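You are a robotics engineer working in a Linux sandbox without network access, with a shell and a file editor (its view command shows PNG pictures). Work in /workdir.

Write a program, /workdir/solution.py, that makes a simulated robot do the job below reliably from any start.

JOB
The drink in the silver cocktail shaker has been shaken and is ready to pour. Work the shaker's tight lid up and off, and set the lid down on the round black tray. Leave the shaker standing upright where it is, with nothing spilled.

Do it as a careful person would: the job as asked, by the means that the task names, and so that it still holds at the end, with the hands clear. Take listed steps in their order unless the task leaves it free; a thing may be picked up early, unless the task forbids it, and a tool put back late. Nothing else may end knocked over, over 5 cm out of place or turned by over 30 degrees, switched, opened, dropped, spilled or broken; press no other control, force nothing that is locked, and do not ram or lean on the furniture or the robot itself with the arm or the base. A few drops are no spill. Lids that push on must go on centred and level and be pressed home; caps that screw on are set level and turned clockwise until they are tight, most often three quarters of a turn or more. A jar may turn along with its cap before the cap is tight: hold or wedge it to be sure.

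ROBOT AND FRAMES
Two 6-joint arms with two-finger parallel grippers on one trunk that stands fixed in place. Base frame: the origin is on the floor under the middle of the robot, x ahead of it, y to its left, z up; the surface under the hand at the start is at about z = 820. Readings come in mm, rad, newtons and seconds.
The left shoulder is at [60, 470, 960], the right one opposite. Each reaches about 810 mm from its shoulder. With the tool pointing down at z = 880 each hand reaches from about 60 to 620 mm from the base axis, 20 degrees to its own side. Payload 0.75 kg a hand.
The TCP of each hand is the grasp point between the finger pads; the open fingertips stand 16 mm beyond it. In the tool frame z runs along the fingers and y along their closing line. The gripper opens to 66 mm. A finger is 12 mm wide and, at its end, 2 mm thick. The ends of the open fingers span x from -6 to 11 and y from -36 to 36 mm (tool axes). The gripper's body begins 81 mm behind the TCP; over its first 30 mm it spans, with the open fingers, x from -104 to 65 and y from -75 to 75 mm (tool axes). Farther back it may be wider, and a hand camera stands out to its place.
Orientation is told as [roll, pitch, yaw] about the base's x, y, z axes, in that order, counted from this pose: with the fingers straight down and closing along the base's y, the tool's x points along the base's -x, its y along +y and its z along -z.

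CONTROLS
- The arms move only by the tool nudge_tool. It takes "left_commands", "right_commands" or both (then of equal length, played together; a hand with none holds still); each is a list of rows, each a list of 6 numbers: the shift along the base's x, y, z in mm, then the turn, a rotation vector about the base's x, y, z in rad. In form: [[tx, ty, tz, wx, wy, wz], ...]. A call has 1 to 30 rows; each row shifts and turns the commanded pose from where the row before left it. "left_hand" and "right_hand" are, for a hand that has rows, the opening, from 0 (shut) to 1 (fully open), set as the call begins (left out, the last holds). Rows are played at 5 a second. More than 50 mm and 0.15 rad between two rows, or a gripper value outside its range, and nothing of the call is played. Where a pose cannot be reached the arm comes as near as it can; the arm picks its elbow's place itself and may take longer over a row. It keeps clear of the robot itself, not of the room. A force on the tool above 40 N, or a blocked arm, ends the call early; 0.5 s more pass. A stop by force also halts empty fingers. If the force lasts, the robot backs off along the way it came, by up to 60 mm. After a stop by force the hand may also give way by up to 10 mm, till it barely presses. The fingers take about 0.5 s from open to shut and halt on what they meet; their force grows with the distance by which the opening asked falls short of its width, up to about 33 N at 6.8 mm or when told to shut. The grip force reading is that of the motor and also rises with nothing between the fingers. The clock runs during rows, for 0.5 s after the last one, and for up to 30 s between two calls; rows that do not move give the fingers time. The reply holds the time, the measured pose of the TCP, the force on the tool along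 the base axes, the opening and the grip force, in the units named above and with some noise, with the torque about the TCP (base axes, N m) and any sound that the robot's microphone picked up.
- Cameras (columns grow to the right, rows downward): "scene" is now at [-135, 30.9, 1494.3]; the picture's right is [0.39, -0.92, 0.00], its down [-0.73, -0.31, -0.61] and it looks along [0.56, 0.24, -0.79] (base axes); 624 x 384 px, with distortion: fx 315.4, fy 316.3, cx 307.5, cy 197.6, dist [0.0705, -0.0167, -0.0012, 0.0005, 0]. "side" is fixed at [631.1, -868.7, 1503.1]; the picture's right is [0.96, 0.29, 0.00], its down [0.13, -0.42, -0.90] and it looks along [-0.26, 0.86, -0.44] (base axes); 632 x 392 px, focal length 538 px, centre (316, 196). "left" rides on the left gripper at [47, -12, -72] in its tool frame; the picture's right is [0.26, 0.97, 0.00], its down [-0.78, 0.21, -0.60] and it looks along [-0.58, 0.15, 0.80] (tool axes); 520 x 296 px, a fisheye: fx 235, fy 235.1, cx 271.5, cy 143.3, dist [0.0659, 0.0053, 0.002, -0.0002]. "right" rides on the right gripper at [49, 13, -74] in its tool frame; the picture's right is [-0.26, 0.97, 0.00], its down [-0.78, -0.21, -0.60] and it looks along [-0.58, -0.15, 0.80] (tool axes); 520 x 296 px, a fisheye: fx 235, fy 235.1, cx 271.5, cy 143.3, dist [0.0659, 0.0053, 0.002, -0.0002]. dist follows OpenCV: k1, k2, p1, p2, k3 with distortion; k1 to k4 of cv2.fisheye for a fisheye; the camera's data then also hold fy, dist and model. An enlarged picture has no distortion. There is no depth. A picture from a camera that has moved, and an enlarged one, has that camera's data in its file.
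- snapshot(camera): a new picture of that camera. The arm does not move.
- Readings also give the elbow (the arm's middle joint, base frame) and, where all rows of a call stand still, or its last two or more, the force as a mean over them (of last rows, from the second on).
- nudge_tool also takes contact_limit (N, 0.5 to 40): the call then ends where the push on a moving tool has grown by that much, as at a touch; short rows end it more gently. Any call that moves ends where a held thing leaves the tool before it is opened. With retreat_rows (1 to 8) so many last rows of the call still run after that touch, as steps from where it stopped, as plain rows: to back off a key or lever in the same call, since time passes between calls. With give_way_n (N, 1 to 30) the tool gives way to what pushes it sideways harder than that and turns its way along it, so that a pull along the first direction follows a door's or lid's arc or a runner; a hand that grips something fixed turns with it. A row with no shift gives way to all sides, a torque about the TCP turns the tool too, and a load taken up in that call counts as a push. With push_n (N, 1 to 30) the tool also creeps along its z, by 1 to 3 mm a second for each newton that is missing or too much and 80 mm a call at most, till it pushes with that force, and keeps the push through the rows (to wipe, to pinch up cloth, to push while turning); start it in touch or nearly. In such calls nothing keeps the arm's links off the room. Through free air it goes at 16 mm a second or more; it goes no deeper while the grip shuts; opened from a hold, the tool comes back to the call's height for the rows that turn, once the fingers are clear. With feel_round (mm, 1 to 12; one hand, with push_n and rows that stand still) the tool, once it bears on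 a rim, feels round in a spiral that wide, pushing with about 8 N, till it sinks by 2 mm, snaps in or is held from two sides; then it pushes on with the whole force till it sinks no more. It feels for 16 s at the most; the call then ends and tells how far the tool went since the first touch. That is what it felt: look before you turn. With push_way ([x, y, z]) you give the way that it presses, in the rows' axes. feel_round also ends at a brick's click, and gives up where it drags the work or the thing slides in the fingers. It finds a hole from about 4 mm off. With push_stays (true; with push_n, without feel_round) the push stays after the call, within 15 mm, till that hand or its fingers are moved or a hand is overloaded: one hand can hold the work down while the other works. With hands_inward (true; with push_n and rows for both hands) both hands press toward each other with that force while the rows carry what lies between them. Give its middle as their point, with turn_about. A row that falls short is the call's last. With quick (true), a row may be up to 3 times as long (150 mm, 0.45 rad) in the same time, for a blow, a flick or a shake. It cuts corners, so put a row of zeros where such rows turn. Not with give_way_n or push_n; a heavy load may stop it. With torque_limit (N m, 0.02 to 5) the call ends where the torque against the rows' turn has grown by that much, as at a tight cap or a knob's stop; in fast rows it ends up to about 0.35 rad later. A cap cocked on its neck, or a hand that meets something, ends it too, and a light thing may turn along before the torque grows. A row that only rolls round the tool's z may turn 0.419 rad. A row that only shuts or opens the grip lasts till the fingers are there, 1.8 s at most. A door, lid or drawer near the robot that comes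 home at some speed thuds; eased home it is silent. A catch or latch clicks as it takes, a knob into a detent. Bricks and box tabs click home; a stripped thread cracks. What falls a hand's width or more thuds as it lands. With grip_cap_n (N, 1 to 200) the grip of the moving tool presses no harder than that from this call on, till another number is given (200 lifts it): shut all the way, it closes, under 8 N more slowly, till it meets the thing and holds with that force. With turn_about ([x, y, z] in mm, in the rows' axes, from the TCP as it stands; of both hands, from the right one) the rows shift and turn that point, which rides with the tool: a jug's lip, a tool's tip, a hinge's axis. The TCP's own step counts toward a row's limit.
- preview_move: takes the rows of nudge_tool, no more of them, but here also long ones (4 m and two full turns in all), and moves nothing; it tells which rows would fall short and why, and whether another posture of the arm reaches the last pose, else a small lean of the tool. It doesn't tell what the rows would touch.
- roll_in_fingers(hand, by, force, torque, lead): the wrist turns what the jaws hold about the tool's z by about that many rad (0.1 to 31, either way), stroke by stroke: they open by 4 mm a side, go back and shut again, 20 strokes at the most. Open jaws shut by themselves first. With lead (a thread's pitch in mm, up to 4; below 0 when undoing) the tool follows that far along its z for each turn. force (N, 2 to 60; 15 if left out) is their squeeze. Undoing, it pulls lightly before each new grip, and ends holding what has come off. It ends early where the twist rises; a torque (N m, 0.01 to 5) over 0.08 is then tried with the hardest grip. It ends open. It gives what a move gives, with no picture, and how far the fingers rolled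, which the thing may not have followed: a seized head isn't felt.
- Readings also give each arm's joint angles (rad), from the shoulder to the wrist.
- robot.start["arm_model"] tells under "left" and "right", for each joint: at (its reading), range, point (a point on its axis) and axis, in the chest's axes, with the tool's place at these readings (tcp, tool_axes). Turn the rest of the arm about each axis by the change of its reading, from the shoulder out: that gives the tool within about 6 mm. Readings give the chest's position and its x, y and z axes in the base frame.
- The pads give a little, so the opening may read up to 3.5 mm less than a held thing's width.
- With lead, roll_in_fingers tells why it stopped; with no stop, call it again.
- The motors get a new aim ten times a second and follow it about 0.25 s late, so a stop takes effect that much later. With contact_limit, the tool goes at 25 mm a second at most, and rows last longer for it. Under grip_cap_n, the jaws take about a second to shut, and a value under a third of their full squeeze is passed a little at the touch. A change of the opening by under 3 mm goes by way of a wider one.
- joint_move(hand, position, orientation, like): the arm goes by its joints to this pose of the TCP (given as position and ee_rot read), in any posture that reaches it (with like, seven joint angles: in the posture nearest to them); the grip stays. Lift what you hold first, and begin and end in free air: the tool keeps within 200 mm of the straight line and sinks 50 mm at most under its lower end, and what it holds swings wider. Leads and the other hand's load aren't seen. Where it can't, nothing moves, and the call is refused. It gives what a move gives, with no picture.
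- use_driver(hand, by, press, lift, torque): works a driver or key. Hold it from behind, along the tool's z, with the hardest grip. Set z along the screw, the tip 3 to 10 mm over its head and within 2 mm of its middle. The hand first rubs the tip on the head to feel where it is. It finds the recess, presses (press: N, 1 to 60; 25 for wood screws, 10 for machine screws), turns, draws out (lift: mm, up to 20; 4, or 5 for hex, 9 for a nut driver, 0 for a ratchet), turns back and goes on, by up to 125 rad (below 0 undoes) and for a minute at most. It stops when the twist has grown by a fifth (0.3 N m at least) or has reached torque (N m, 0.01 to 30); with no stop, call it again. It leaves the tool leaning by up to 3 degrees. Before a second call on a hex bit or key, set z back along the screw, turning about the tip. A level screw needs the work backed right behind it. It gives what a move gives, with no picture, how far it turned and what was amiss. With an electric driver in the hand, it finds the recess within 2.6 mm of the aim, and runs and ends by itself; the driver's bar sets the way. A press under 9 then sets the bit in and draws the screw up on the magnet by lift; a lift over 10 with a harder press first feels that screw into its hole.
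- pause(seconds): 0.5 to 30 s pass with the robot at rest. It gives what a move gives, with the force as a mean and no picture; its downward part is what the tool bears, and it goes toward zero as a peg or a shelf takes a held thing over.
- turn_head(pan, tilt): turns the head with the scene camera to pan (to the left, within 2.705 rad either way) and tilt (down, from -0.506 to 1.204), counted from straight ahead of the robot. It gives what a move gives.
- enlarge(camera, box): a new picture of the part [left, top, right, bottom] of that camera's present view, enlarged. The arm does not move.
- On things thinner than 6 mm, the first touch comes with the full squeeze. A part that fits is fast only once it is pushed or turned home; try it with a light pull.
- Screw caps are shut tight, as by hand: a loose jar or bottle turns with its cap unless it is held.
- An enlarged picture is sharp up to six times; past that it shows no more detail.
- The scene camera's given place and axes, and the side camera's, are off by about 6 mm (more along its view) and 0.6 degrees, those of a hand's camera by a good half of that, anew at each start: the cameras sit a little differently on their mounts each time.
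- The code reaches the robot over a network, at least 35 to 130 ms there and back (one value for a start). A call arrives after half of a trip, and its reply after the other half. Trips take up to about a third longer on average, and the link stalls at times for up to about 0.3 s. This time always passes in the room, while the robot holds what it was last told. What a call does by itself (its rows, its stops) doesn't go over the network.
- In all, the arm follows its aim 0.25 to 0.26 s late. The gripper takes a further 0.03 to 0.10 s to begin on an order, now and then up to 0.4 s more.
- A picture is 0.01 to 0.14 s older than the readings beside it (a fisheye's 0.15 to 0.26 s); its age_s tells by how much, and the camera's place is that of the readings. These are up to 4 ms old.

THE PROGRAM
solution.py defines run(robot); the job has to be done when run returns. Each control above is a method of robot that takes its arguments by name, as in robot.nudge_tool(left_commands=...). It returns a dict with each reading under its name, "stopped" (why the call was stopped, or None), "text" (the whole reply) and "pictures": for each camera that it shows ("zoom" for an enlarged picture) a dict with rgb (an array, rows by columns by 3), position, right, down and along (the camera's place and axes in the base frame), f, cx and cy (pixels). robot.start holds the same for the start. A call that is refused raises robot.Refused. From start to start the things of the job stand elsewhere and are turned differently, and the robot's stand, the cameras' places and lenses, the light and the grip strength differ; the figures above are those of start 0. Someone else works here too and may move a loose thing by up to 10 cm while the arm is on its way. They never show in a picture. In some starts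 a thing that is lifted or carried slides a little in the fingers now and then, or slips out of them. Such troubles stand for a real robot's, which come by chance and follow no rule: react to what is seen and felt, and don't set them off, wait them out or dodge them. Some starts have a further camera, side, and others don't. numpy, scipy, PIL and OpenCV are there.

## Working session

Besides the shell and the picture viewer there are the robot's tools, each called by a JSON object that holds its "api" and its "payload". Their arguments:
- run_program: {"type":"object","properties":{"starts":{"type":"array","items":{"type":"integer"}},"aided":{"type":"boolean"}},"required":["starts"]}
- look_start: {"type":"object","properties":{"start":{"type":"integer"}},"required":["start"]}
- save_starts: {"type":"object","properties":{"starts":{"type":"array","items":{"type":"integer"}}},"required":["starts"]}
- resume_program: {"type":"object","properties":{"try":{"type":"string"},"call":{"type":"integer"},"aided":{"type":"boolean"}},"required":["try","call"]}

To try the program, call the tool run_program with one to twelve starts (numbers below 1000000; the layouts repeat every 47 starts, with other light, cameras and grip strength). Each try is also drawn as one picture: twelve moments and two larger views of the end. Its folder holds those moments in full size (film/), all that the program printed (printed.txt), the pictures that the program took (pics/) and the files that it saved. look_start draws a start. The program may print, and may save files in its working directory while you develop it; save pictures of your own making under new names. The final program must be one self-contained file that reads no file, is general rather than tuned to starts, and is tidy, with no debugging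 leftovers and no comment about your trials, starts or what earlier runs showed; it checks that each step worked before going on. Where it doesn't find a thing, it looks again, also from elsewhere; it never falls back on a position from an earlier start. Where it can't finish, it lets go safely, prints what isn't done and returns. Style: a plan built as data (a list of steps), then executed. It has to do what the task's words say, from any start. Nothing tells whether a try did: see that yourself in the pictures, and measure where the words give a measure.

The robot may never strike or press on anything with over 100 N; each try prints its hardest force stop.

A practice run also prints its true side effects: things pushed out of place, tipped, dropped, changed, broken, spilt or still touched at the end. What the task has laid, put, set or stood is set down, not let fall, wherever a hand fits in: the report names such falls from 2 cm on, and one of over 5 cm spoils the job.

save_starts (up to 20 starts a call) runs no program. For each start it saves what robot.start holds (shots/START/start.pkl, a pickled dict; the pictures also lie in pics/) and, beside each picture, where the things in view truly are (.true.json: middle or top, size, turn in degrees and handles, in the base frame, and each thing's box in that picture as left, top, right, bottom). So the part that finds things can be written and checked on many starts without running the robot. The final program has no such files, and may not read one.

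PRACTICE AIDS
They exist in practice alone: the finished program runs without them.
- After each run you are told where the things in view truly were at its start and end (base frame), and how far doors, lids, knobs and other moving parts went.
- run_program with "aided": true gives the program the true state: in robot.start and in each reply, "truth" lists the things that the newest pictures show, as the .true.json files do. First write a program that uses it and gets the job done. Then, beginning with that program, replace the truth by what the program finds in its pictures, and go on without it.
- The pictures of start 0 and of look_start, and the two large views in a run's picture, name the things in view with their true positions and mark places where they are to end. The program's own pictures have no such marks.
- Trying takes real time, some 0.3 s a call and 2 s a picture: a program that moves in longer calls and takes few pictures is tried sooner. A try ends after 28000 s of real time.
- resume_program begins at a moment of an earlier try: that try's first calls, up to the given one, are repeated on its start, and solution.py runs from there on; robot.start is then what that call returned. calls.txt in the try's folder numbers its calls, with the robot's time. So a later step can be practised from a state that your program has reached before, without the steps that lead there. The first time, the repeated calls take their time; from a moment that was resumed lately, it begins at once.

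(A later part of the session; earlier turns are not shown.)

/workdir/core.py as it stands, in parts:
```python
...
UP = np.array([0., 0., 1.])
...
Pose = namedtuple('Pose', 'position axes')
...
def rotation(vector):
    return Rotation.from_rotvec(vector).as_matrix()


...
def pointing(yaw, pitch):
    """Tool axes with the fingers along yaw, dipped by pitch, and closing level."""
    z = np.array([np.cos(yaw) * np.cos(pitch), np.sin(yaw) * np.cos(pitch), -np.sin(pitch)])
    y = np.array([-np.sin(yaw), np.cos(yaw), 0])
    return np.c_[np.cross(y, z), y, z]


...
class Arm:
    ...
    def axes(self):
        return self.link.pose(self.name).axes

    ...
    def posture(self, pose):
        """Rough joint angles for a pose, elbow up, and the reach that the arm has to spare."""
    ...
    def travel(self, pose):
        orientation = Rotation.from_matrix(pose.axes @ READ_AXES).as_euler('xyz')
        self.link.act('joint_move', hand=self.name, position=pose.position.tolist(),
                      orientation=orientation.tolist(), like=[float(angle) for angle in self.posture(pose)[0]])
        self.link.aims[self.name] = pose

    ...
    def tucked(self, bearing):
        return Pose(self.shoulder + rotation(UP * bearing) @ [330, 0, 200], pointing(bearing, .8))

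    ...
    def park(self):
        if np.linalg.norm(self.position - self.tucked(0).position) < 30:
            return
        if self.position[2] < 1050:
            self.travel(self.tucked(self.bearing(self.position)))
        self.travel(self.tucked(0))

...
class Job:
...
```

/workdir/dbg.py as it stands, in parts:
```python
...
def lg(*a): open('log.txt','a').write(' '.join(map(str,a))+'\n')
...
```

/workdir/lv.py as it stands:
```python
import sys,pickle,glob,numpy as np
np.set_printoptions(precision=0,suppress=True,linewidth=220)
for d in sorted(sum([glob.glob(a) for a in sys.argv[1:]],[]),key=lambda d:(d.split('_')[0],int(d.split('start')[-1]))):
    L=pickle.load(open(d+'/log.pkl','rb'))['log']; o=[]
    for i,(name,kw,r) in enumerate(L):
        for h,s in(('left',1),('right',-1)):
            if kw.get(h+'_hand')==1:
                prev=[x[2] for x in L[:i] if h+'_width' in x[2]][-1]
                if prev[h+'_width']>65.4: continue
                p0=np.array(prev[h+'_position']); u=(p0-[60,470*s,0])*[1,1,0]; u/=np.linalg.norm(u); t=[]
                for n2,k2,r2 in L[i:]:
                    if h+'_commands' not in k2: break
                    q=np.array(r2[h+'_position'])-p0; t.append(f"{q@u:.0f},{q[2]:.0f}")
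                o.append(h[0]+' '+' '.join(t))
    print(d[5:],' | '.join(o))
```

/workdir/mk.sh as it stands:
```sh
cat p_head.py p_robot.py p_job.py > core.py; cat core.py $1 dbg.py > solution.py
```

```bash
cd /workdir; for s in 5 6 8 12 13; do echo "#### $s"; grep -E "REFUSED|>> any|>> grip|^=====|lid\[" runs/025_start$s/log.txt | awk '/practice drop/{c++} c>=1' | grep -vE 'stand_back|take_stock' | sed 's/.*er lid/  lid/' | awk '/^  lid/{l=$0;next} {if(l)print l; l=""; print}' | cut -c1-260 | paste -sd'|' | sed 's/=====//g'; done; python lv.py 'runs/025_*'
```

```text
#### 5
 SETBACK in clear_shaker practice drop at 20|  lid[420.0, -14.0, 1009.0] y112.0 t14| face_lid|>> grip 37.5 1 0 cost 0.08 lid [406.  -19.8 988.4] [15. 18. 97.]| grip_lid|>> grip 35.0 1 0 cost 0.05 lid [412.  -32.2 984.8] [ 5. 14. 99.]| work_lid_off|  lid[418.0, -16.0, 1057.0] y112.0 t14| clear_shaker|  lid[449.0, 69.0, 1060.0] y116.0 t11| carry_lid|  lid[521.0, 276.0, 929.0] y138.0 t8| set_lid_down|  lid[527.0, 279.0, 852.0] y139.0 t0| release_shaker
#### 6
 SETBACK in clear_shaker practice drop at 76| release_shaker| find_loose_lid|>> any 0.308 [455.4 239.5 847.7] tilt 179.0 head 57.0|>> any 0.206 [469.5 232.2 859.6] tilt 96.0 head -27.0|>> any 0.169 [461.  241.7 872.9] tilt 24.0 head 41.0| face_lid|>> grip 92.5 1 1 cost 0.11 lid [455.2 239.2 872.7] [   1.    1. -100.]| grip_lid|  lid[456.0, 236.0, 848.0] y122.0 t180| lift_lid|  lid[455.0, 236.0, 911.0] y122.0 t178| clear_shaker| carry_lid|  lid[472.0, 431.0, 944.0] y142.0 t179| set_lid_down|  lid[486.0, 408.0, 852.0] y143.0 t180| find_loose_lid|>> any 0.205 [483.2 410.4 853.6] tilt 178.0 head 164.0|>> any 0.148 [510.1 409.9 845.8] tilt 105.0 head -3.0|>> any 0.142 [503.7 417.2 871.7] tilt 12.0 head 66.0
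#### 8
 SETBACK in clear_shaker practice drop at 48| release_shaker| find_loose_lid|>> any 0.254 [457.7 296.2 848.2] tilt 177.0 head 124.0|>> any 0.182 [484.3 285.2 841.9] tilt 101.0 head -11.0|>> any 0.172 [479.4 287.1 849.4] tilt 101.0 head -17.0| face_lid|>> grip 87.5 -1 -1 cost 0.17 lid [458.3 295.2 873.2] [  -3.    4. -100.]| grip_lid|  lid[459.0, 285.0, 848.0] y119.0 t180| lift_lid|  lid[457.0, 287.0, 910.0] y119.0 t178| clear_shaker| carry_lid|  lid[524.0, 463.0, 952.0] y137.0 t178| set_lid_down|  lid[517.0, 442.0, 852.0] y140.0 t180| find_loose_lid|>> any 0.167 [511.6 444.9 854.2] tilt 175.0 head 174.0|>> any 0.129 [534.4 447.1 846.1] tilt 105.0 head -1.0|>> any 0.127 [540.8 443.5 842. ] tilt 117.0 head -7.0
#### 12
 SETBACK in clear_shaker practice drop at 64|  lid[606.0, 146.0, 848.0] y-84.0 t180| release_shaker| find_loose_lid|  lid[606.0, 146.0, 848.0] y-84.0 t180|>> any 0.231 [590.5 161.  861.1] tilt 99.0 head 149.0|>> any 0.227 [610.3 151.3 850. ] tilt 176.0 head 64.0|>> any 0.181 [650.2 154.1 833.8] tilt 42.0 head 130.0| face_lid|>> grip 62.5 -1 -1 cost 0.52 lid [609.6 149.9 875. ] [   3.    5. -100.]| grip_lid|  lid[606.0, 142.0, 849.0] y-80.0 t179| lift_lid|  lid[601.0, 143.0, 896.0] y-81.0 t176| clear_shaker| carry_lid|  lid[607.0, 336.0, 952.0] y-67.0 t178| set_lid_down|  lid[604.0, 315.0, 852.0] y-55.0 t180| find_loose_lid|>> any 0.212 [610.3 316.7 850.1] tilt 176.0 head 41.0|>> any 0.149 [637.7 312.4 855.4] tilt 26.0 head -30.0|>> any 0.138 [614.7 329.4 868. ] tilt 46.0 head 137.0
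#### 13
 SETBACK in clear_shaker practice drop at 141| release_shaker|  lid[406.0, 54.0, 848.0] y65.0 t118| find_loose_lid|  lid[406.0, 54.0, 848.0] y65.0 t118|>> any 0.346 [401.2  55.7 848.5] tilt 120.0 head -21.0|>> any 0.344 [401.3  55.6 848.3] tilt 120.0 head -21.0|>> any 0.294 [388.9  51.5 844.9] tilt 141.0 head -85.0| face_lid|>> grip 62.5 1 1 cost 0.83 lid [380.9  63.4 860.9] [ 81. -31. -50.]| grip_lid|  lid[397.0, 51.0, 851.0] y55.0 t111| lift_lid|  lid[401.0, 55.0, 903.0] y59.0 t117| clear_shaker| carry_lid|  lid[662.0, 230.0, 952.0] y85.0 t117| set_lid_down|  lid[668.0, 215.0, 853.0] y70.0 t122| find_loose_lid|  lid[668.0, 215.0, 853.0] y70.0 t122|>> any 0.248 [654.3 210.8 857.8] tilt 135.0 head -54.0|>> any 0.243 [662.  219.  858.1] tilt 125.0 head -0.0|>> any 0.238 [654.6 210.9 857.9] tilt 132.0 head -53.0
025_start4 l -0,2 | r 0,0 0,2 -27,-1 -94,51 | l 0,1 0,1 1,2 -18,28 -82,100
025_start5 l -0,2 | l -0,-0 1,1 -24,8 -88,70 | r -0,-0 1,1 -26,2 -92,59
025_start6 l -0,0 | r -0,-0 -0,-0 1,2 -24,-8 -91,38 | l -0,0 -0,0 -0,0 1,2 -9,37 -30,146
025_start8 l -0,-0 | r -0,-3 1,-3 2,-0 -25,-10 -94,38 | l -0,1 -0,1 0,1 3,1 3,1 4,3 -5,36 -25,146
025_start12 l -1,1 | r -0,-3 0,-4 1,-2 -23,-5 -93,39 | l -1,-1 -0,-2 -0,-2 2,-0 -17,22 -69,112
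025_start13 l -0,2 | r 0,1 1,2 -26,-1 -94,51 | l 1,-0 1,-1 1,-2 2,-2 3,-2 3,-2 -12,26 -57,119
025_start20 l -1,0 | r 0,1 1,3 -25,-5 -95,42 | l 1,1 2,2 -14,32 -60,126 | l -0,0 -0,-0 -0,0 1,2 -14,32 -66,123
025_start27 l -1,2 | r 0,0 1,2 -24,-1 -93,40 | l 4,7 5,8 6,8 -9,34 -55,123
```

```bash
cd /workdir; cat > x3.py <<'E'


def run(robot):
    job=Job(robot); arm=job.left; arm.park(); job.right.park()
    for roll in (0,.8,1.3,1.7,2.1,2.7,-.8,-1.3,-1.7,-2.1,-2.7):
        o=[]
        try: arm.travel(Pose(arm.tucked(-.5).position,arm.tucked(-.5).axes@rotation(UP*roll)))
        except Setback as e: o.append('X')
        for pitch in (1.1,1.3,1.5,1.7,1.9):
            w=arm.shoulder+rotation(UP*-.5)@[330,0,320]
            ax=pointing(-.5,pitch)@rotation(UP*roll); p=Pose(w+200*ax[:,2],ax)
            try: arm.travel(p); o.append(f"{np.degrees(arm.posture(p)[0][5]):.0f}:{np.degrees(job.link.readings['left_joint angles'][4:]).round()}")
            except Setback as e: o.append(f"{np.degrees(arm.posture(p)[0][5]):.0f}:no"); break
        lg('ROLL',roll,*o)
    for roll in (0,1.3,2.7,-1.3,-2.7):
        o=[]
        try: arm.travel(Pose(arm.tucked(-.5).position,arm.tucked(-.5).axes@rotation(UP*roll)))
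        except Setback as e: o.append('X')
        for pitch in (1.1,1.3,1.5,1.7,1.9):
            w=arm.shoulder+rotation(UP*-.5)@[500,0,230]
            ax=pointing(-.5,pitch)@rotation(UP*roll); p=Pose(w+200*ax[:,2],ax)
            try: arm.travel(p); o.append(f"{np.degrees(arm.posture(p)[0][5]):.0f}:{np.degrees(job.link.readings['left_joint angles'][4:]).round()}")
            except Setback as e: o.append(f"{np.degrees(arm.posture(p)[0][5]):.0f}:no"); break
        lg('ROLL far',roll,*o)
    lg('ROLL',[j['range'] for j in robot.start['arm_model']['left']['joints']] if 'joints' in robot.start['arm_model']['left'] else robot.start['arm_model']['left'])
E
sh mk.sh x3.py
```

```text
(no output)
```

{"api": "run_program", "payload": {"starts": [20], "aided": true}}

```text
start 20: the program ran to its end; ended at 123 s after 98 calls; force stops 0; side effects: none; picture: runs/026_start20/film.png
truly, at the start (base frame, mm): cocktail shaker middle [436.0, 136.0, 903.0], turned 141.0 degrees; round tray middle [513.0, 399.0, 832.0], turned 180.0 degrees; shaker lid middle [436.0, 136.0, 1005.0], turned 141.0 degrees; shot glass middle [635.0, 149.0, 850.0], turned -90.0 degrees; cocktail cherry middle [629.0, -134.0, 833.0], turned -40.0 degrees; shot glass middle [635.0, 69.0, 850.0], turned -90.0 degrees; sugar glass middle [430.0, 689.0, 855.0], turned -90.0 degrees
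truly, at the end (base frame, mm): cocktail shaker middle [436.0, 136.0, 903.0], turned 141.0 degrees; round tray middle [513.0, 399.0, 832.0], turned 180.0 degrees; shaker lid middle [436.0, 136.0, 1005.0], turned 141.0 degrees; shot glass middle [635.0, 149.0, 850.0], turned -90.0 degrees; shot glass middle [635.0, 69.0, 850.0], turned -90.0 degrees; bar spoon middle [605.0, -490.0, 824.0], turned -88.0 degrees; muddler middle [665.0, -470.0, 834.0], turned -93.0 degrees
```

```bash
cd /workdir; grep ROLL runs/026_start20/log.txt | cut -c1-600
```

```text
ROLL 0 66:[-0. 66. -0.] 78:[ 0. 77.  0.] 89:[ 0. 89.  0.] 101:[  0. 100.   0.] 112:[  0. 111.   0.]
ROLL 0.8 66:[  0.  66. -46.] 78:[ -0.  77. -46.] 89:[ -0.  89. -46.] 101:[  0. 100. -46.] 112:[  0. 112. -46.]
ROLL 1.3 66:[  0.  66. -75.] 78:[  0.  77. -75.] 89:[  0.  88. -75.] 101:[  0. 100. -75.] 112:[  0. 111. -75.]
ROLL 1.7 66:[  0.  66. -98.] 78:[  0.  77. -98.] 89:[  0.  88. -98.] 101:[ -0. 100. -98.] 112:[ -0. 111. -98.]
ROLL 2.1 66:[   0.   66. -121.] 78:[   0.   77. -121.] 89:[  -0.   88. -121.] 101:[   0.  100. -121.] 112:[  -0.  111. -120.]
ROLL 2.7 66:[  -0.   66. -155.] 78:[  -0.   77. -155.] 89:[  -0.   88. -155.] 101:[  -0.  100. -155.] 112:[  -0.  111. -155.]
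ROLL -0.8 66:[-0. 66. 46.] 78:[ 0. 77. 46.] 89:[ 0. 88. 46.] 101:[  0. 100.  46.] 112:[  0. 111.  46.]
ROLL -1.3 66:[ 0. 66. 74.] 78:[ 0. 77. 74.] 89:[ 0. 89. 74.] 101:[  0. 100.  74.] 112:[  0. 112.  74.]
ROLL -1.7 66:[-0. 66. 98.] 78:[ 0. 77. 98.] 89:[ 0. 89. 98.] 101:[  0. 100.  98.] 112:[  0. 112.  98.]
ROLL -2.1 66:[  0.  66. 120.] 78:[  0.  77. 120.] 89:[  0.  89. 120.] 101:[  0. 100. 120.] 112:[  0. 111. 120.]
ROLL -2.7 66:[  0.  65. 155.] 78:[  0.  77. 155.] 89:[  0.  88. 155.] 101:[  0. 100. 155.] 112:[  0. 111. 155.]
ROLL far 0 63:[-0. 63. -0.] 74:[ 0. 74. -0.] 86:[ 0. 86. -0.] 97:[ 0. 96. -0.] 109:[ -0. 108.  -0.]
ROLL far 1.3 63:[ -0.  63. -75.] 74:[  0.  74. -75.] 86:[ -0.  85. -75.] 97:[  0.  97. -75.] 109:[  0. 108. -75.]
ROLL far 2.7 63:[   0.   63. -155.] 74:[   0.   73. -155.] 86:[   0.   85. -155.] 97:[   0.   96. -155.] 109:[   0.  108. -155.]
ROLL far -1.3 63:[ 0. 63. 74.] 74:[ 0. 74. 74.] 86:[ 0. 85. 74.] 97:[ 0. 97. 74.] 109:[ -0. 108.  74.]
ROLL far -2.7 63:[  0.  63. 155.] 74:[  0.  74. 155.] 86:[  0.  85. 155.] 97:[  0.  96. 155.] 109:[  0. 108. 155.]
ROLL {'at': [0.41748, -0.0199, 0.0, 1.48772, 0.00052, 1.68389, 0.41486], 'range': [[-3.05433, 3.05433], [-1.81514, 1.22173], [0.0, 0.0], [0.03491, 3.10669], [-3.05433, 3.05433], [-1.8326, 2.19911], [-3.05433, 3.05433]], 'point': [[60.0, 470.0, -48.0], [60.0, 470.0, 0.0], [60.0, 470.0, 0.0], [109.0, 448.3, 301.1], [290.8, 367.6, 321.7], [381.8, 327.3, 332.0], [380.8, 327.7, 227.2]], 'axis': [[0.0, 0.0, -1.0], [0.4054, 0.9141, 0.0], [0.0, 0.0, 0.0], [0.4054, 0.9141, 0.0], [-0.9093, 0.4033, -0.1028], [0.4054, 0.9141, -0.0005], [0.0096, -0.0037, 0.9999]], 'slides': [False, False, False, False, Fal
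```

```bash
cd /workdir && ls && cat mk.sh && wc -l p_head.py p_robot.py p_job.py && cat p_head.py
```

```text
G.pkl
base.py
core.py
core_v1.py
core_v2.py
ctl.py
data.py
dbg.py
dd.py
e1.py
e2.py
fits.py
kin.py
lg.sh
lidfits.pkl
looks.py
lv.py
mk.sh
p_head.py
p_job.py
p_robot.py
pics
prof.py
pull.py
q.py
rel.py
res.pkl
res2.pkl
rs.sh
runs
shots
solution.py
start0
stiff.py
summ.py
t1.py
t10.py
t11.py
t12.py
t13.py
t14.py
t15.py
t16.py
t17.py
t18.py
t2.py
t3.py
t4.py
t5.py
t6.py
t7.py
t8.py
t9.py
tab.py
vis.py
viz.py
x1.py
x2.py
x2.tpl
x3.py
cat p_head.py p_robot.py p_job.py > core.py; cat core.py $1 dbg.py > solution.py
  319 p_head.py
  216 p_robot.py
  421 p_job.py
  956 total
"""Take the lid off a cocktail shaker and set it down on the round tray.

The right hand holds the shaker at its foot, the only place narrow enough for
the gripper. The left hand works the lid off by its knob and takes it to the
tray. Things are found by fitting their outlines to the edges in a picture.
Lengths are in mm, angles in rad.
"""
from collections import namedtuple

import cv2
import numpy as np
from scipy.spatial.transform import Rotation

UP = np.array([0., 0., 1.])
LEVEL = np.eye(3)
COUNTER = 820.
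SEEN, SURE = .14, .21
ROUNDS = 9

# A round thing: stretches of its wall, its sharp rings and the inner corner of a recess
# in its foot, as (height, radius), and the height of the part whose place matters most.
Shape = namedtuple('Shape', 'walls rings recesses pivot')
Place = namedtuple('Place', 'foot axes score')
Pose = namedtuple('Pose', 'position axes')
Step = namedtuple('Step', 'name action')

BODY = [(4, 31.2), (80, 35.6), (155.5, 40.8)]
DOME = [(4.5, 43.1), (10, 42.7), (15, 41.3), (21, 38.6), (27, 34.5), (32.4, 28), (34.6, 22), (35.5, 16.5)]
KNOB = [(35.5, 16.8), (55, 16.8)]
LID_RINGS = [(1.8, 44.6), (57, 15.2)]
LID_SEAT = 156.
KNOB_BASE = 35.5
TRAY_FLOOR = 4.


def raised(profile, by):
    return [(height + by, radius) for height, radius in profile]


LID = Shape([DOME, KNOB], LID_RINGS, [(10, 41.3)], 25)
SHAKER = Shape([BODY, raised(DOME, LID_SEAT), raised(KNOB, LID_SEAT)],
               [(.8, 29.8)] + raised(LID_RINGS, LID_SEAT), [], 80)
OPEN_SHAKER = Shape([BODY + [(165, 41.3)]], [(.8, 29.8), (165, 41.3)], [], 80)
MOUTH = Shape([[(-16, 39.6), (9, 41.3)]], [(9, 41.3)], [], 9)
TRAY = Shape([[(2, 165), (22, 175)]], [(24, 175)], [], 20)


class Setback(Exception):
    """A step did not have the result that it should."""


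# ---------------------------------------------------------------- geometry

def unit(vector):
    return vector / np.linalg.norm(vector, axis=-1, keepdims=True)


def rotation(vector):
    return Rotation.from_rotvec(vector).as_matrix()


def turn_between(start, end):
    return Rotation.from_matrix(end @ start.T).as_rotvec()


def level_distance(a, b):
    return np.linalg.norm((a - b)[:2])


def is_upright(axes):
    return axes[2, 2] > .7


def middle_of(lid):
    return lid.foot + lid.axes[:, 2] * LID.pivot


def is_on_shaker(lid):
    return lid.foot[2] > COUNTER + 100


def rest_height(axes):
    """How high the lid's foot is over a surface on which the lid rests with these axes."""
    height, radius = np.vstack([DOME, KNOB, LID_RINGS]).T
    return max(radius * np.hypot(*axes[:2, 2]) - height * axes[2, 2]) + 1.8


def pointing(yaw, pitch):
    """Tool axes with the fingers along yaw, dipped by pitch, and closing level."""
    z = np.array([np.cos(yaw) * np.cos(pitch), np.sin(yaw) * np.cos(pitch), -np.sin(pitch)])
    y = np.array([-np.sin(yaw), np.cos(yaw), 0])
    return np.c_[np.cross(y, z), y, z]


# ------------------------------------------------------------------ vision

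def project(picture, points):
    axes = np.float32([picture['right'], picture['down'], picture['along']])
    local = (np.float32(points) - np.float32(picture['position'])) @ axes.T
    depth = np.maximum(local[..., 2], 1.)
    a, b = local[..., 0] / depth, local[..., 1] / depth
    if picture.get('model') == 'radial':
        k1, k2, p1, p2, k3 = picture['dist']
        r2 = np.minimum(a * a + b * b, 3.)
        gain = 1 + r2 * (k1 + r2 * (k2 + r2 * k3))
        a, b = (a * gain + 2 * p1 * a * b + p2 * (r2 + 2 * a * a),
                b * gain + p1 * (r2 + 2 * b * b) + 2 * p2 * a * b)
    return np.float32(np.stack([picture['cx'] - .5 + picture['f'] * a,
                                picture['cy'] - .5 + picture.get('fy', picture['f']) * b], -1))


def circle(height, radius, start, gap):
    angle = start + np.linspace(0, 2 * np.pi, int(2 * np.pi * radius / gap), endpoint=False)
    cosine, sine, zero = np.cos(angle), np.sin(angle), 0 * angle
    return np.c_[radius * cosine, radius * sine, height + zero], np.c_[-sine, cosine, zero]


def outline(shape, eye, gap):
    """Points, gap apart, and tangents of the edges that a shape shows to an eye (its own frame)."""
    distance, bearing = np.hypot(*eye[:2]), np.arctan2(eye[1], eye[0])
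    points, tangents = [], []
    for wall in map(np.array, shape.walls):
        arc = np.r_[0, np.cumsum(np.hypot(*np.diff(wall, axis=0).T))]
        along = np.linspace(0, arc[-1], 400)
        before, here, after = (np.array([np.interp(along + d, arc, column) for column in wall.T])
                               for d in (-3, 0, 3))
        (height, radius), (rise, flare) = here, after - before
        cosine = (radius - flare / np.maximum(rise, 1e-3) * (height - eye[2])) / distance
        grazed = abs(cosine) < 1
        if not grazed.any():
            continue
        for side in (-1, 1):
            angle = bearing + side * np.arccos(np.clip(cosine, -1, 1))
            point = np.c_[radius * np.cos(angle), radius * np.sin(angle), height][grazed]
            normal = np.c_[rise * np.cos(angle), rise * np.sin(angle), -flare][grazed]
            tangent = unit(np.cross(normal, point - eye))
            length = np.r_[0, np.cumsum(abs((np.diff(point, axis=0) * tangent[1:]).sum(1)))]
            marks = np.arange(min(gap / 2, length[-1]), length[-1] + 1e-9, gap)
            keep = np.unique(np.searchsorted(length, marks))
            points.append(point[keep])
            tangents.append(tangent[keep])
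    for height, radius in shape.rings:
        point, tangent = circle(height, radius, bearing, gap)
        points.append(point)
        tangents.append(tangent)
    points, tangents, solid = np.vstack(points), np.vstack(tangents), np.vstack(shape.walls)
    rays = points[:, None] + unit(eye - points)[:, None] * np.geomspace(2, 220, 40)[:, None]
    inside = np.interp(rays[..., 2], solid[:, 0], solid[:, 1], left=0, right=0) - 1.5
    shown = (np.hypot(rays[..., 0], rays[..., 1]) >= inside).all(1)
    points, tangents = points[shown], tangents[shown]
    for height, radius in shape.recesses * int(eye[2] < 0):
        point, tangent = circle(height, radius, bearing, gap)
        shown = np.hypot(*(point + (eye - point) * height / (height - eye[2])).T[:2]) < radius + 1
        points, tangents = np.vstack([points, point[shown]]), np.vstack([tangents, tangent[shown]])
    return points, tangents


def edge_field(picture, sigma=1.1):
    """Thin edges, coded by their direction alone: on polished steel contrast tells little."""
    grey = cv2.GaussianBlur(np.sqrt(np.float32(picture['rgb']).mean(2) + 8) * 16, (0, 0), sigma)
    gx, gy = cv2.Sobel(grey, -1, 1, 0, scale=1 / 8), cv2.Sobel(grey, -1, 0, 1, scale=1 / 8)
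    slope = np.hypot(gx, gy) + 1e-6
    v, u = np.indices(slope.shape, np.float32)
    beside = [cv2.remap(slope, u + s * gx / slope, v + s * gy / slope, cv2.INTER_LINEAR) for s in (-1, 1)]
    weight = (slope >= np.maximum(*beside)) * slope ** 2 / (slope ** 2 + 1.5 ** 2) * picture.get('mask', 1)
    weight[:3] = weight[-3:] = weight[:, :3] = weight[:, -3:] = 0
    angle = np.arctan2(gy, gx)
    return np.float32(np.dstack([weight * wave(n * angle) for n in (2, 4) for wave in (np.cos, np.sin)]))


def soften(field, blur):
    near, far = (cv2.GaussianBlur(field, (0, 0), sigma) for sigma in (blur, 3 * blur + 2))
    return (near - .7 * far) * blur * 1.8


def agreement(picture, field, points, tangents):
    """How well each of several outlines lies along the picture's edges."""
    pixels = project(picture, points)
    dx, dy = np.moveaxis(project(picture, points + tangents) - pixels, -1, 0)
    square = dx * dx + dy * dy + 1e-9
    c, s = (dy * dy - dx * dx) / square, -2 * dx * dy / square
    found = cv2.remap(field, pixels[..., 0], pixels[..., 1], cv2.INTER_LINEAR, borderValue=0)
    return (.6 * (found[..., 0] * c + found[..., 1] * s)
            + .4 * (found[..., 2] * (c * c - s * s) + found[..., 3] * 2 * c * s)).mean(1)


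def search(picture, shape, height, middle, half, axes=LEVEL, count=3):
    """The likeliest places of a shape with its foot at this height in a rectangle about middle."""
    field = soften(edge_field(picture, .8), 1.3)
    tile = np.stack(np.meshgrid(*[np.arange(-50, 50, 5)] * 2, [0]), -1).reshape(-1, 3)
    feet, scores = [], []
    for dx in np.arange(50 - half[0], half[0], 100):
        for dy in np.arange(50 - half[1], half[1], 100):
            centre = np.array([middle[0] + dx, middle[1] + dy, height])
            points, tangents = outline(shape, (picture['position'] - centre) @ axes, 6)
            feet.append(centre + tile)
            scores.append(agreement(picture, field, points @ axes.T + feet[-1][:, None], tangents[None] @ axes.T))
    feet, scores, places = np.vstack(feet), np.concatenate(scores), []
    for _ in range(count):
        best = scores.argmax()
        places.append(Place(feet[best], axes, scores[best]))
        scores[np.linalg.norm(feet - feet[best], axis=1) < 45] = -1
    return places


# Rounds of a fit, coarse to fine: blur (px), gap (mm), new trials, trials kept.
FIT_ROUNDS = [(6, 7, 0, 300), (5, 7, 6000, 200), (3.5, 6, 5000, 100), (2.5, 5, 4000, 60), (1.8, 4, 3000, 30),
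              (1.3, 3, 2000, 10), (1, 2, 800, 4), (1, 2, 800, 1), (.9, 2, 600, 1)]


def fit(picture, shape, guess, shift, lean):
    """The place of a shape, given a guess that may be off by about shift and lean."""
    rng = np.random.default_rng(0)
    field = edge_field(picture)
    pivot = UP * shape.pivot
    centre = guess.foot + guess.axes @ pivot
    sight = centre - picture['position']
    pixel = np.linalg.norm(sight) / picture['f']
    spread = np.r_[np.ones(3) * shift, lean, lean]

    def placed(trials):
        axes = guess.axes @ rotation(np.c_[trials[:, 3:], np.zeros(len(trials))])
        return centre + trials[:, :3] - axes @ pivot, axes

    trials = np.vstack([np.zeros(5), rng.uniform(-2, 2, (12000, 5)) * spread])
    for blur, gap, new, kept in FIT_ROUNDS:
        steps = rng.normal(size=(new, 5)) * [1, 1, 1, 1 / 60, 1 / 60] * rng.uniform(.15, 1, (new, 1))
        steps[:, :3] += unit(sight) * rng.normal(size=(new, 1)) * 2
        steps = np.clip(steps * blur * pixel, -spread, spread)
        trials = np.vstack([trials, trials[rng.integers(len(trials), size=new)] + steps])
        feet, axes = placed(trials)
        points, tangents = map(np.float32, outline(shape, (picture['position'] - feet[0]) @ axes[0], gap))
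        turns, soft = np.float32(axes).transpose(0, 2, 1), soften(field, blur)
        scores = np.concatenate([
            agreement(picture, soft, points @ turns[part] + np.float32(feet[part, None]), tangents @ turns[part])
            for part in np.array_split(np.arange(len(trials)), 6)])
        order = np.argsort(.002 * ((trials / spread) ** 2).sum(1) - scores)[:kept]
        trials = trials[order]
    foot, axes = feet[order[0]], axes[order[0]]
    pixels = project(picture, points @ axes.T + foot)[None]
    mask = picture.get('mask', np.ones(field.shape[:2], np.uint8))
    in_view = cv2.remap(mask, pixels[..., 0], pixels[..., 1], cv2.INTER_NEAREST, borderValue=0).mean()
    return Place(foot, axes, float(scores[order[0]] / max(in_view, .5)))


# The ways a loose lid comes to rest: upright, leaning, on its side, on its knob.
ATTITUDES = [rotation(UP * heading) @ rotation([0, tilt, 0])
             for tilt, count in [(0, 1), (.5, 6), (2.13, 12), (np.pi, 1)]
             for heading in np.linspace(0, 2 * np.pi, count, endpoint=False)]


def lid_likeness(picture, lid):
    """A lid's place, scored without the edges of any one direction, so that no straight line passes for it."""
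    points, tangents = outline(LID, (picture['position'] - lid.foot) @ lid.axes, 2)
    points, tangents = points @ lid.axes.T + lid.foot, tangents @ lid.axes.T
    scores = agreement(picture, soften(edge_field(picture), 1.2), points[:, None], tangents[:, None])
    pixels = project(picture, points)
    directions = np.arctan2(*(project(picture, points + tangents) - pixels).T)
    kept = abs(np.sin(directions - np.arange(0, np.pi, np.pi / 12)[:, None])) > .42
    return lid._replace(score=float((kept @ scores / np.maximum(kept.sum(1), 15)).min()))


def fit_any_way_up(picture, middle, shift):
    """The lid's place near middle; of fits that are about as good, one in which it can rest."""
    places = []
    for axes in ATTITUDES:
        guess = Place(middle - axes[:, 2] * LID.pivot, axes, 0)
        place = lid_likeness(picture, fit(picture, LID, guess, [shift, shift, 12], .13))
        places.append(place._replace(score=place.score - .1 * abs(place.axes[2, 2] - axes[2, 2])))
    return max(places, key=lambda place: place.score)


def changes(earlier, picture, shaker):
    """A mask of the patches, the shaker aside, in which two pictures differ by more than a slight shift."""
    then, now = (cv2.GaussianBlur(np.sqrt(np.float32(p['rgb']) + 8), (0, 0), 1) for p in (earlier, picture))
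    near = np.ones((5, 5))
    excess = np.maximum(now - cv2.dilate(then, near), cv2.erode(then, near) - now).max(2)
    mask = cv2.morphologyEx(np.uint8(excess > .5), cv2.MORPH_OPEN, np.ones((3, 3)))
    mask = cv2.dilate(mask, np.ones((15, 15)))
    points = outline(SHAKER, picture['position'] - shaker.foot, 6)[0] * [1.15, 1.15, 1] + shaker.foot
    return cv2.fillConvexPoly(mask, cv2.convexHull(np.int32(project(picture, points))), 0)


# One finger in tool axes, y counted from its pad: edges (from, to, samples) and corners.
FINGER_EDGES = [((7.4, 0, 16), (-2.4, 0, 16), 10), ((-2.4, 0, 16), (-10.6, 0, -25), 20),
                ((7.4, 1.8, 16), (13.4, 11.2, -10), 20), ((7.4, 0, 16), (13.8, 0, -10), 8)]
FINGER_HULL = [(8.2, -.8, 16.5), (-3.2, -.8, 16.5), (8.2, 2.6, 16.5), (-15, -.8, -40),
               (21, -.8, -35), (21, 21, -35), (-15, 21, -35)]


def on_fingers(points, width):
    return [(np.array(points) + [0, width / 2, 0]) * [1, side, 1] for side in (-1, 1)]


def mount_error(picture, position, axes, width):
    """How far, in tool axes, a hand's camera sees its own fingers from where they should be."""
    points, tangents = [], []
    for start, end, samples in FINGER_EDGES:
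        for a, b in on_fingers([start, end], width):
            points.append(a + (b - a) * np.linspace(.05, .95, samples)[:, None])
            tangents.append(np.tile(unit(b - a), (samples, 1)))
    points, tangents = np.vstack(points) @ axes.T + position, np.vstack(tangents) @ axes.T
    rng, field = np.random.default_rng(0), edge_field(picture)
    trials = rng.uniform(-12, 12, (6000, 3))
    for blur, kept, step in [(5, 60, 2), (3, 20, 1.2), (2, 5, .6), (1, 1, .3), (1, 1, .1), (1, 1, 0)]:
        scores = agreement(picture, soften(field, blur), points + (trials @ axes.T)[:, None], tangents[None])
        best = trials[np.argsort(-scores)[:kept]]
        trials = np.vstack([best, best[rng.integers(kept, size=1500)] + rng.normal(size=(1500, 3)) * step])
    return best[0], float(scores.max())


def finger_mask(picture, position, axes, width):
    mask = np.ones(picture['rgb'].shape[:2], np.uint8)
    for hull in on_fingers(FINGER_HULL, width):
        pixels = project(picture, hull @ axes.T + position).clip(-5000, 5000)
        cv2.fillConvexPoly(mask, cv2.convexHull(np.int32(pixels)), 0)
    return mask
```

```bash
cd /workdir && cat p_robot.py
```

```text
# ------------------------------------------------------------------- robot

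READ_AXES = np.diag([-1., 1., -1.])


class Link:
    """The robot, its latest readings, and the poses that its soft arms are told to hold."""

    def __init__(self, robot):
        self.robot = robot
        self.readings = robot.start
        self.aims = {}

    def pose(self, hand):
        turn = Rotation.from_euler('xyz', self.readings[f'{hand}_ee_rot']).as_matrix()
        return Pose(np.array(self.readings[f'{hand}_position']), turn @ READ_AXES)

    def act(self, control, **arguments):
        try:
            self.readings = getattr(self.robot, control)(**arguments)
        except self.robot.Refused as refusal:
            raise Setback(f'a move was refused: {refusal}')
        stop = self.readings['stopped']
        if stop:
            for hand in self.aims:
                if f'{hand}_commands' in arguments or arguments.get('hand') == hand or f'({hand} hand)' in stop:
                    self.aims[hand] = self.pose(hand)
            raise Setback(stop)

    def snapshot(self, camera):
        return self.robot.snapshot(camera=camera)['pictures'][camera]

    def enlarge(self, camera, box):
        return self.robot.enlarge(camera=camera, box=box)['pictures']['zoom']


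class Arm:
    UPPER, FORE, TOOL, CRANK = 306., 300., 200., .196
    SPARE, BEND = 20., .35
    VIEW = [123, 0, 419, 296]
    # The way in to a grip, in tool axes: along it the hand's camera keeps the target in sight.
    WAY = np.array([-np.sin(.44), 0, np.cos(.44)])

    def __init__(self, link, name):
        self.link, self.name = link, name
        self.side = 1 if name == 'left' else -1
        self.shoulder = np.array([60., 470. * self.side, 960.])
        self.close_by = False
        self.mount, self.mount_score = np.zeros(3), 0.
        link.aims[name] = link.pose(name)

    @property
    def position(self):
        return self.link.pose(self.name).position

    @property
    def axes(self):
        return self.link.pose(self.name).axes

    @property
    def width(self):
        return self.link.readings[f'{self.name}_width']

    def bearing(self, point):
        return np.arctan2(*(point - self.shoulder)[1::-1])

    def across(self, point):
        return pointing(self.bearing(point), 0)[:, 1]

    def in_plane(self, position, axes):
        """The pose with the fingers turned into the arm's plane: the wrist then never flips."""
        across = self.across(position)
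        return Pose(position, rotation(np.cross(across, axes[:, 2]) * (axes[:, 2] @ across)) @ axes)

    def posture(self, pose):
        """Rough joint angles for a pose, elbow up, and the reach that the arm has to spare."""
        wrist = pose.position - self.TOOL * pose.axes[:, 2]
        heading, full = self.bearing(wrist), self.UPPER + self.FORE
        span = np.linalg.norm(wrist - self.shoulder)
        rise = np.arcsin((wrist - self.shoulder)[2] / span)
        fold = np.arccos(min(span / full, 1))
        down, _, ahead = pose.axes[:, 2] @ pointing(heading, fold - rise)
        roll = np.arctan2(*self.across(wrist) @ pose.axes[:, :2])
        return [-self.side * heading, np.pi / 2 - rise - fold - self.CRANK, 0., 2 * fold + self.CRANK,
                0., np.arctan2(down, ahead), -self.side * roll], full - span

    def strain(self, pose):
        """How ill a pose suits the arm: it is unsteady near full stretch and with a straight wrist."""
        joints, spare = self.posture(pose)
        return (max(self.SPARE - spare, 0) / 5 + max(self.BEND - abs(joints[5]), 0) * 10
                + max(abs(joints[6]) - 2.8, 0) * 40)

    def stand_off(self, pose, distance):
        """A pose on the way in to a grip, dipped further where the wrist would be straight."""
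        for dip in np.arange(0, .6, .03):
            axes = rotation(self.across(pose.position) * dip) @ pose.axes
            station = self.in_plane(pose.position - distance * axes @ self.WAY, axes)
            if self.posture(station)[0][5] > min(self.BEND, self.posture(pose)[0][5]):
                break
        return station

    def travel(self, pose):
        orientation = Rotation.from_matrix(pose.axes @ READ_AXES).as_euler('xyz')
        self.link.act('joint_move', hand=self.name, position=pose.position.tolist(),
                      orientation=orientation.tolist(), like=[float(angle) for angle in self.posture(pose)[0]])
        self.link.aims[self.name] = pose

    def rows(self, shift=(0, 0, 0), turn=(0, 0, 0), count=1, rest=1):
        """Rows for a move, which the aim is taken to have made."""
        rows = []
        for _ in range(count):
            old = self.link.aims[self.name]
            new = self.in_plane(old.position + np.divide(shift, count), rotation(np.divide(turn, count)) @ old.axes)
            rows.append(np.r_[new.position - old.position, turn_between(old.axes, new.axes)].tolist())
            self.link.aims[self.name] = new
        return {f'{self.name}_commands': rows + [[0.] * 6] * rest}

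    def nudge(self, shift, turn=(0, 0, 0), step=25.):
        count = int(max(np.linalg.norm(shift) / step, np.linalg.norm(turn) / .1)) + 1
        self.link.act('nudge_tool', **self.rows(shift, turn, min(count, 29)))

    def reach(self, pose, slack, step=25., tries=4):
        """Go to a pose and make up for what the soft joints fall short; slack is ahead, aside and up."""
        frame = rotation(UP * self.bearing(pose.position))
        self.nudge(pose.position - self.position, turn_between(self.axes, pose.axes), step)
        for _ in range(tries):
            miss, turn = (pose.position - self.position) @ frame, turn_between(self.axes, pose.axes)
            off, askew = abs(miss) > slack, np.linalg.norm(turn) > .03
            if not (off.any() or askew):
                return
            self.nudge(frame @ (miss * off), turn * askew, step)
        if (abs((pose.position - self.position) @ frame) - slack).max() > 10:
            raise Setback(f'the {self.name} hand did not get to its place')

    def set_opening(self, opening):
        self.link.act('nudge_tool', **self.rows(count=0, rest=5), **{f'{self.name}_hand': opening})

    def lower_to_rest(self, lowest):
        """Sink until the hand no longer follows, as what it holds is borne."""
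        heights = [self.position[2]]
        while len(heights) < 4 or heights[-4] - heights[-1] > 6:
            if heights[-1] < lowest:
                raise Setback('the lid met nothing to rest on')
            self.nudge(-5 * UP, step=3)
            heights.append(self.position[2])

    def bearing_down(self, pose, depth):
        """The shift and turn of the aim at which the soft joints keep a pose and press straight down."""
        aim = self.link.aims[self.name]
        outward = unit((pose.position - self.shoulder) * [1, 1, 0])
        axes = rotation(.003 * depth * self.across(pose.position)) @ pose.axes
        return pose.position - depth * (UP + .35 * outward) - aim.position, turn_between(aim.axes, axes)

    def ease_off(self):
        """Aim just so far over the hand as it sags, so that it neither pushes nor pulls."""
        self.nudge(*self.bearing_down(self.link.pose(self.name), -6), step=6)

    def leave(self):
        """Let go and leave the way the hand came, first lifting the aim through the joints' friction."""
        if not self.close_by:
            return
        self.ease_off()
        self.set_opening(1)
        start, way = self.link.pose(self.name), self.axes @ self.WAY
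        for lift in range(10, 30, 4):
            self.nudge(*self.bearing_down(start, -lift))
            if self.position[2] > start.position[2] + .6:
                break
        self.nudge(-25 * way + 13 * UP, step=6)
        self.nudge(-70 * way + 45 * UP)
        self.close_by = False

    def tucked(self, bearing):
        return Pose(self.shoulder + rotation(UP * bearing) @ [330, 0, 200], pointing(bearing, .8))

    def come_to(self, pose):
        """Go to a pose from above, swinging round and rolling the hand where there is room for it."""
        if self.position[2] < 1050:
            self.travel(Pose(self.tucked(self.bearing(self.position)).position, self.axes))
        position, axes = self.tucked(self.bearing(pose.position))
        self.travel(Pose(position, axes @ rotation(UP * np.arctan2(*self.across(position) @ pose.axes[:, :2]))))
        self.travel(pose)

    def park(self):
        if np.linalg.norm(self.position - self.tucked(0).position) < 30:
            return
        if self.position[2] < 1050:
            self.travel(self.tucked(self.bearing(self.position)))
        self.travel(self.tucked(0))

    def look(self):
        """A picture from the hand's camera, its place corrected and the fingers masked."""
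        picture = self.link.enlarge(self.name, self.VIEW)
        hand = self.position, self.axes, self.width
        if self.width > 65 and self.mount_score < .3:
            mount, score = mount_error(picture, *hand)
            if score > self.mount_score:
                self.mount, self.mount_score = mount, score
        picture = dict(picture, position=picture['position'] - self.axes @ self.mount)
        return dict(picture, mask=finger_mask(picture, *hand))

    def see(self, shape, guess, shift, lean):
        """Where the hand's camera sees a thing, in the terms of this arm's readings."""
        picture = self.look()
        for doubt, needed in [((shift, lean), SEEN), ((shift + 15, lean + .03), SEEN + .03)]:
            place = fit(picture, shape, guess, *doubt)
            if place.score > needed:
                return place
        raise Setback(f'the {self.name} hand does not see what it is to grip')

    def see_again(self, shape, place):
        """A small correction from close by, where the thing fills the picture and may not be made out."""
        now = fit(self.look(), shape, place, 3, .015)
        return now if now.score > SEEN and np.linalg.norm(now.foot - place.foot) < 4 else place
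```

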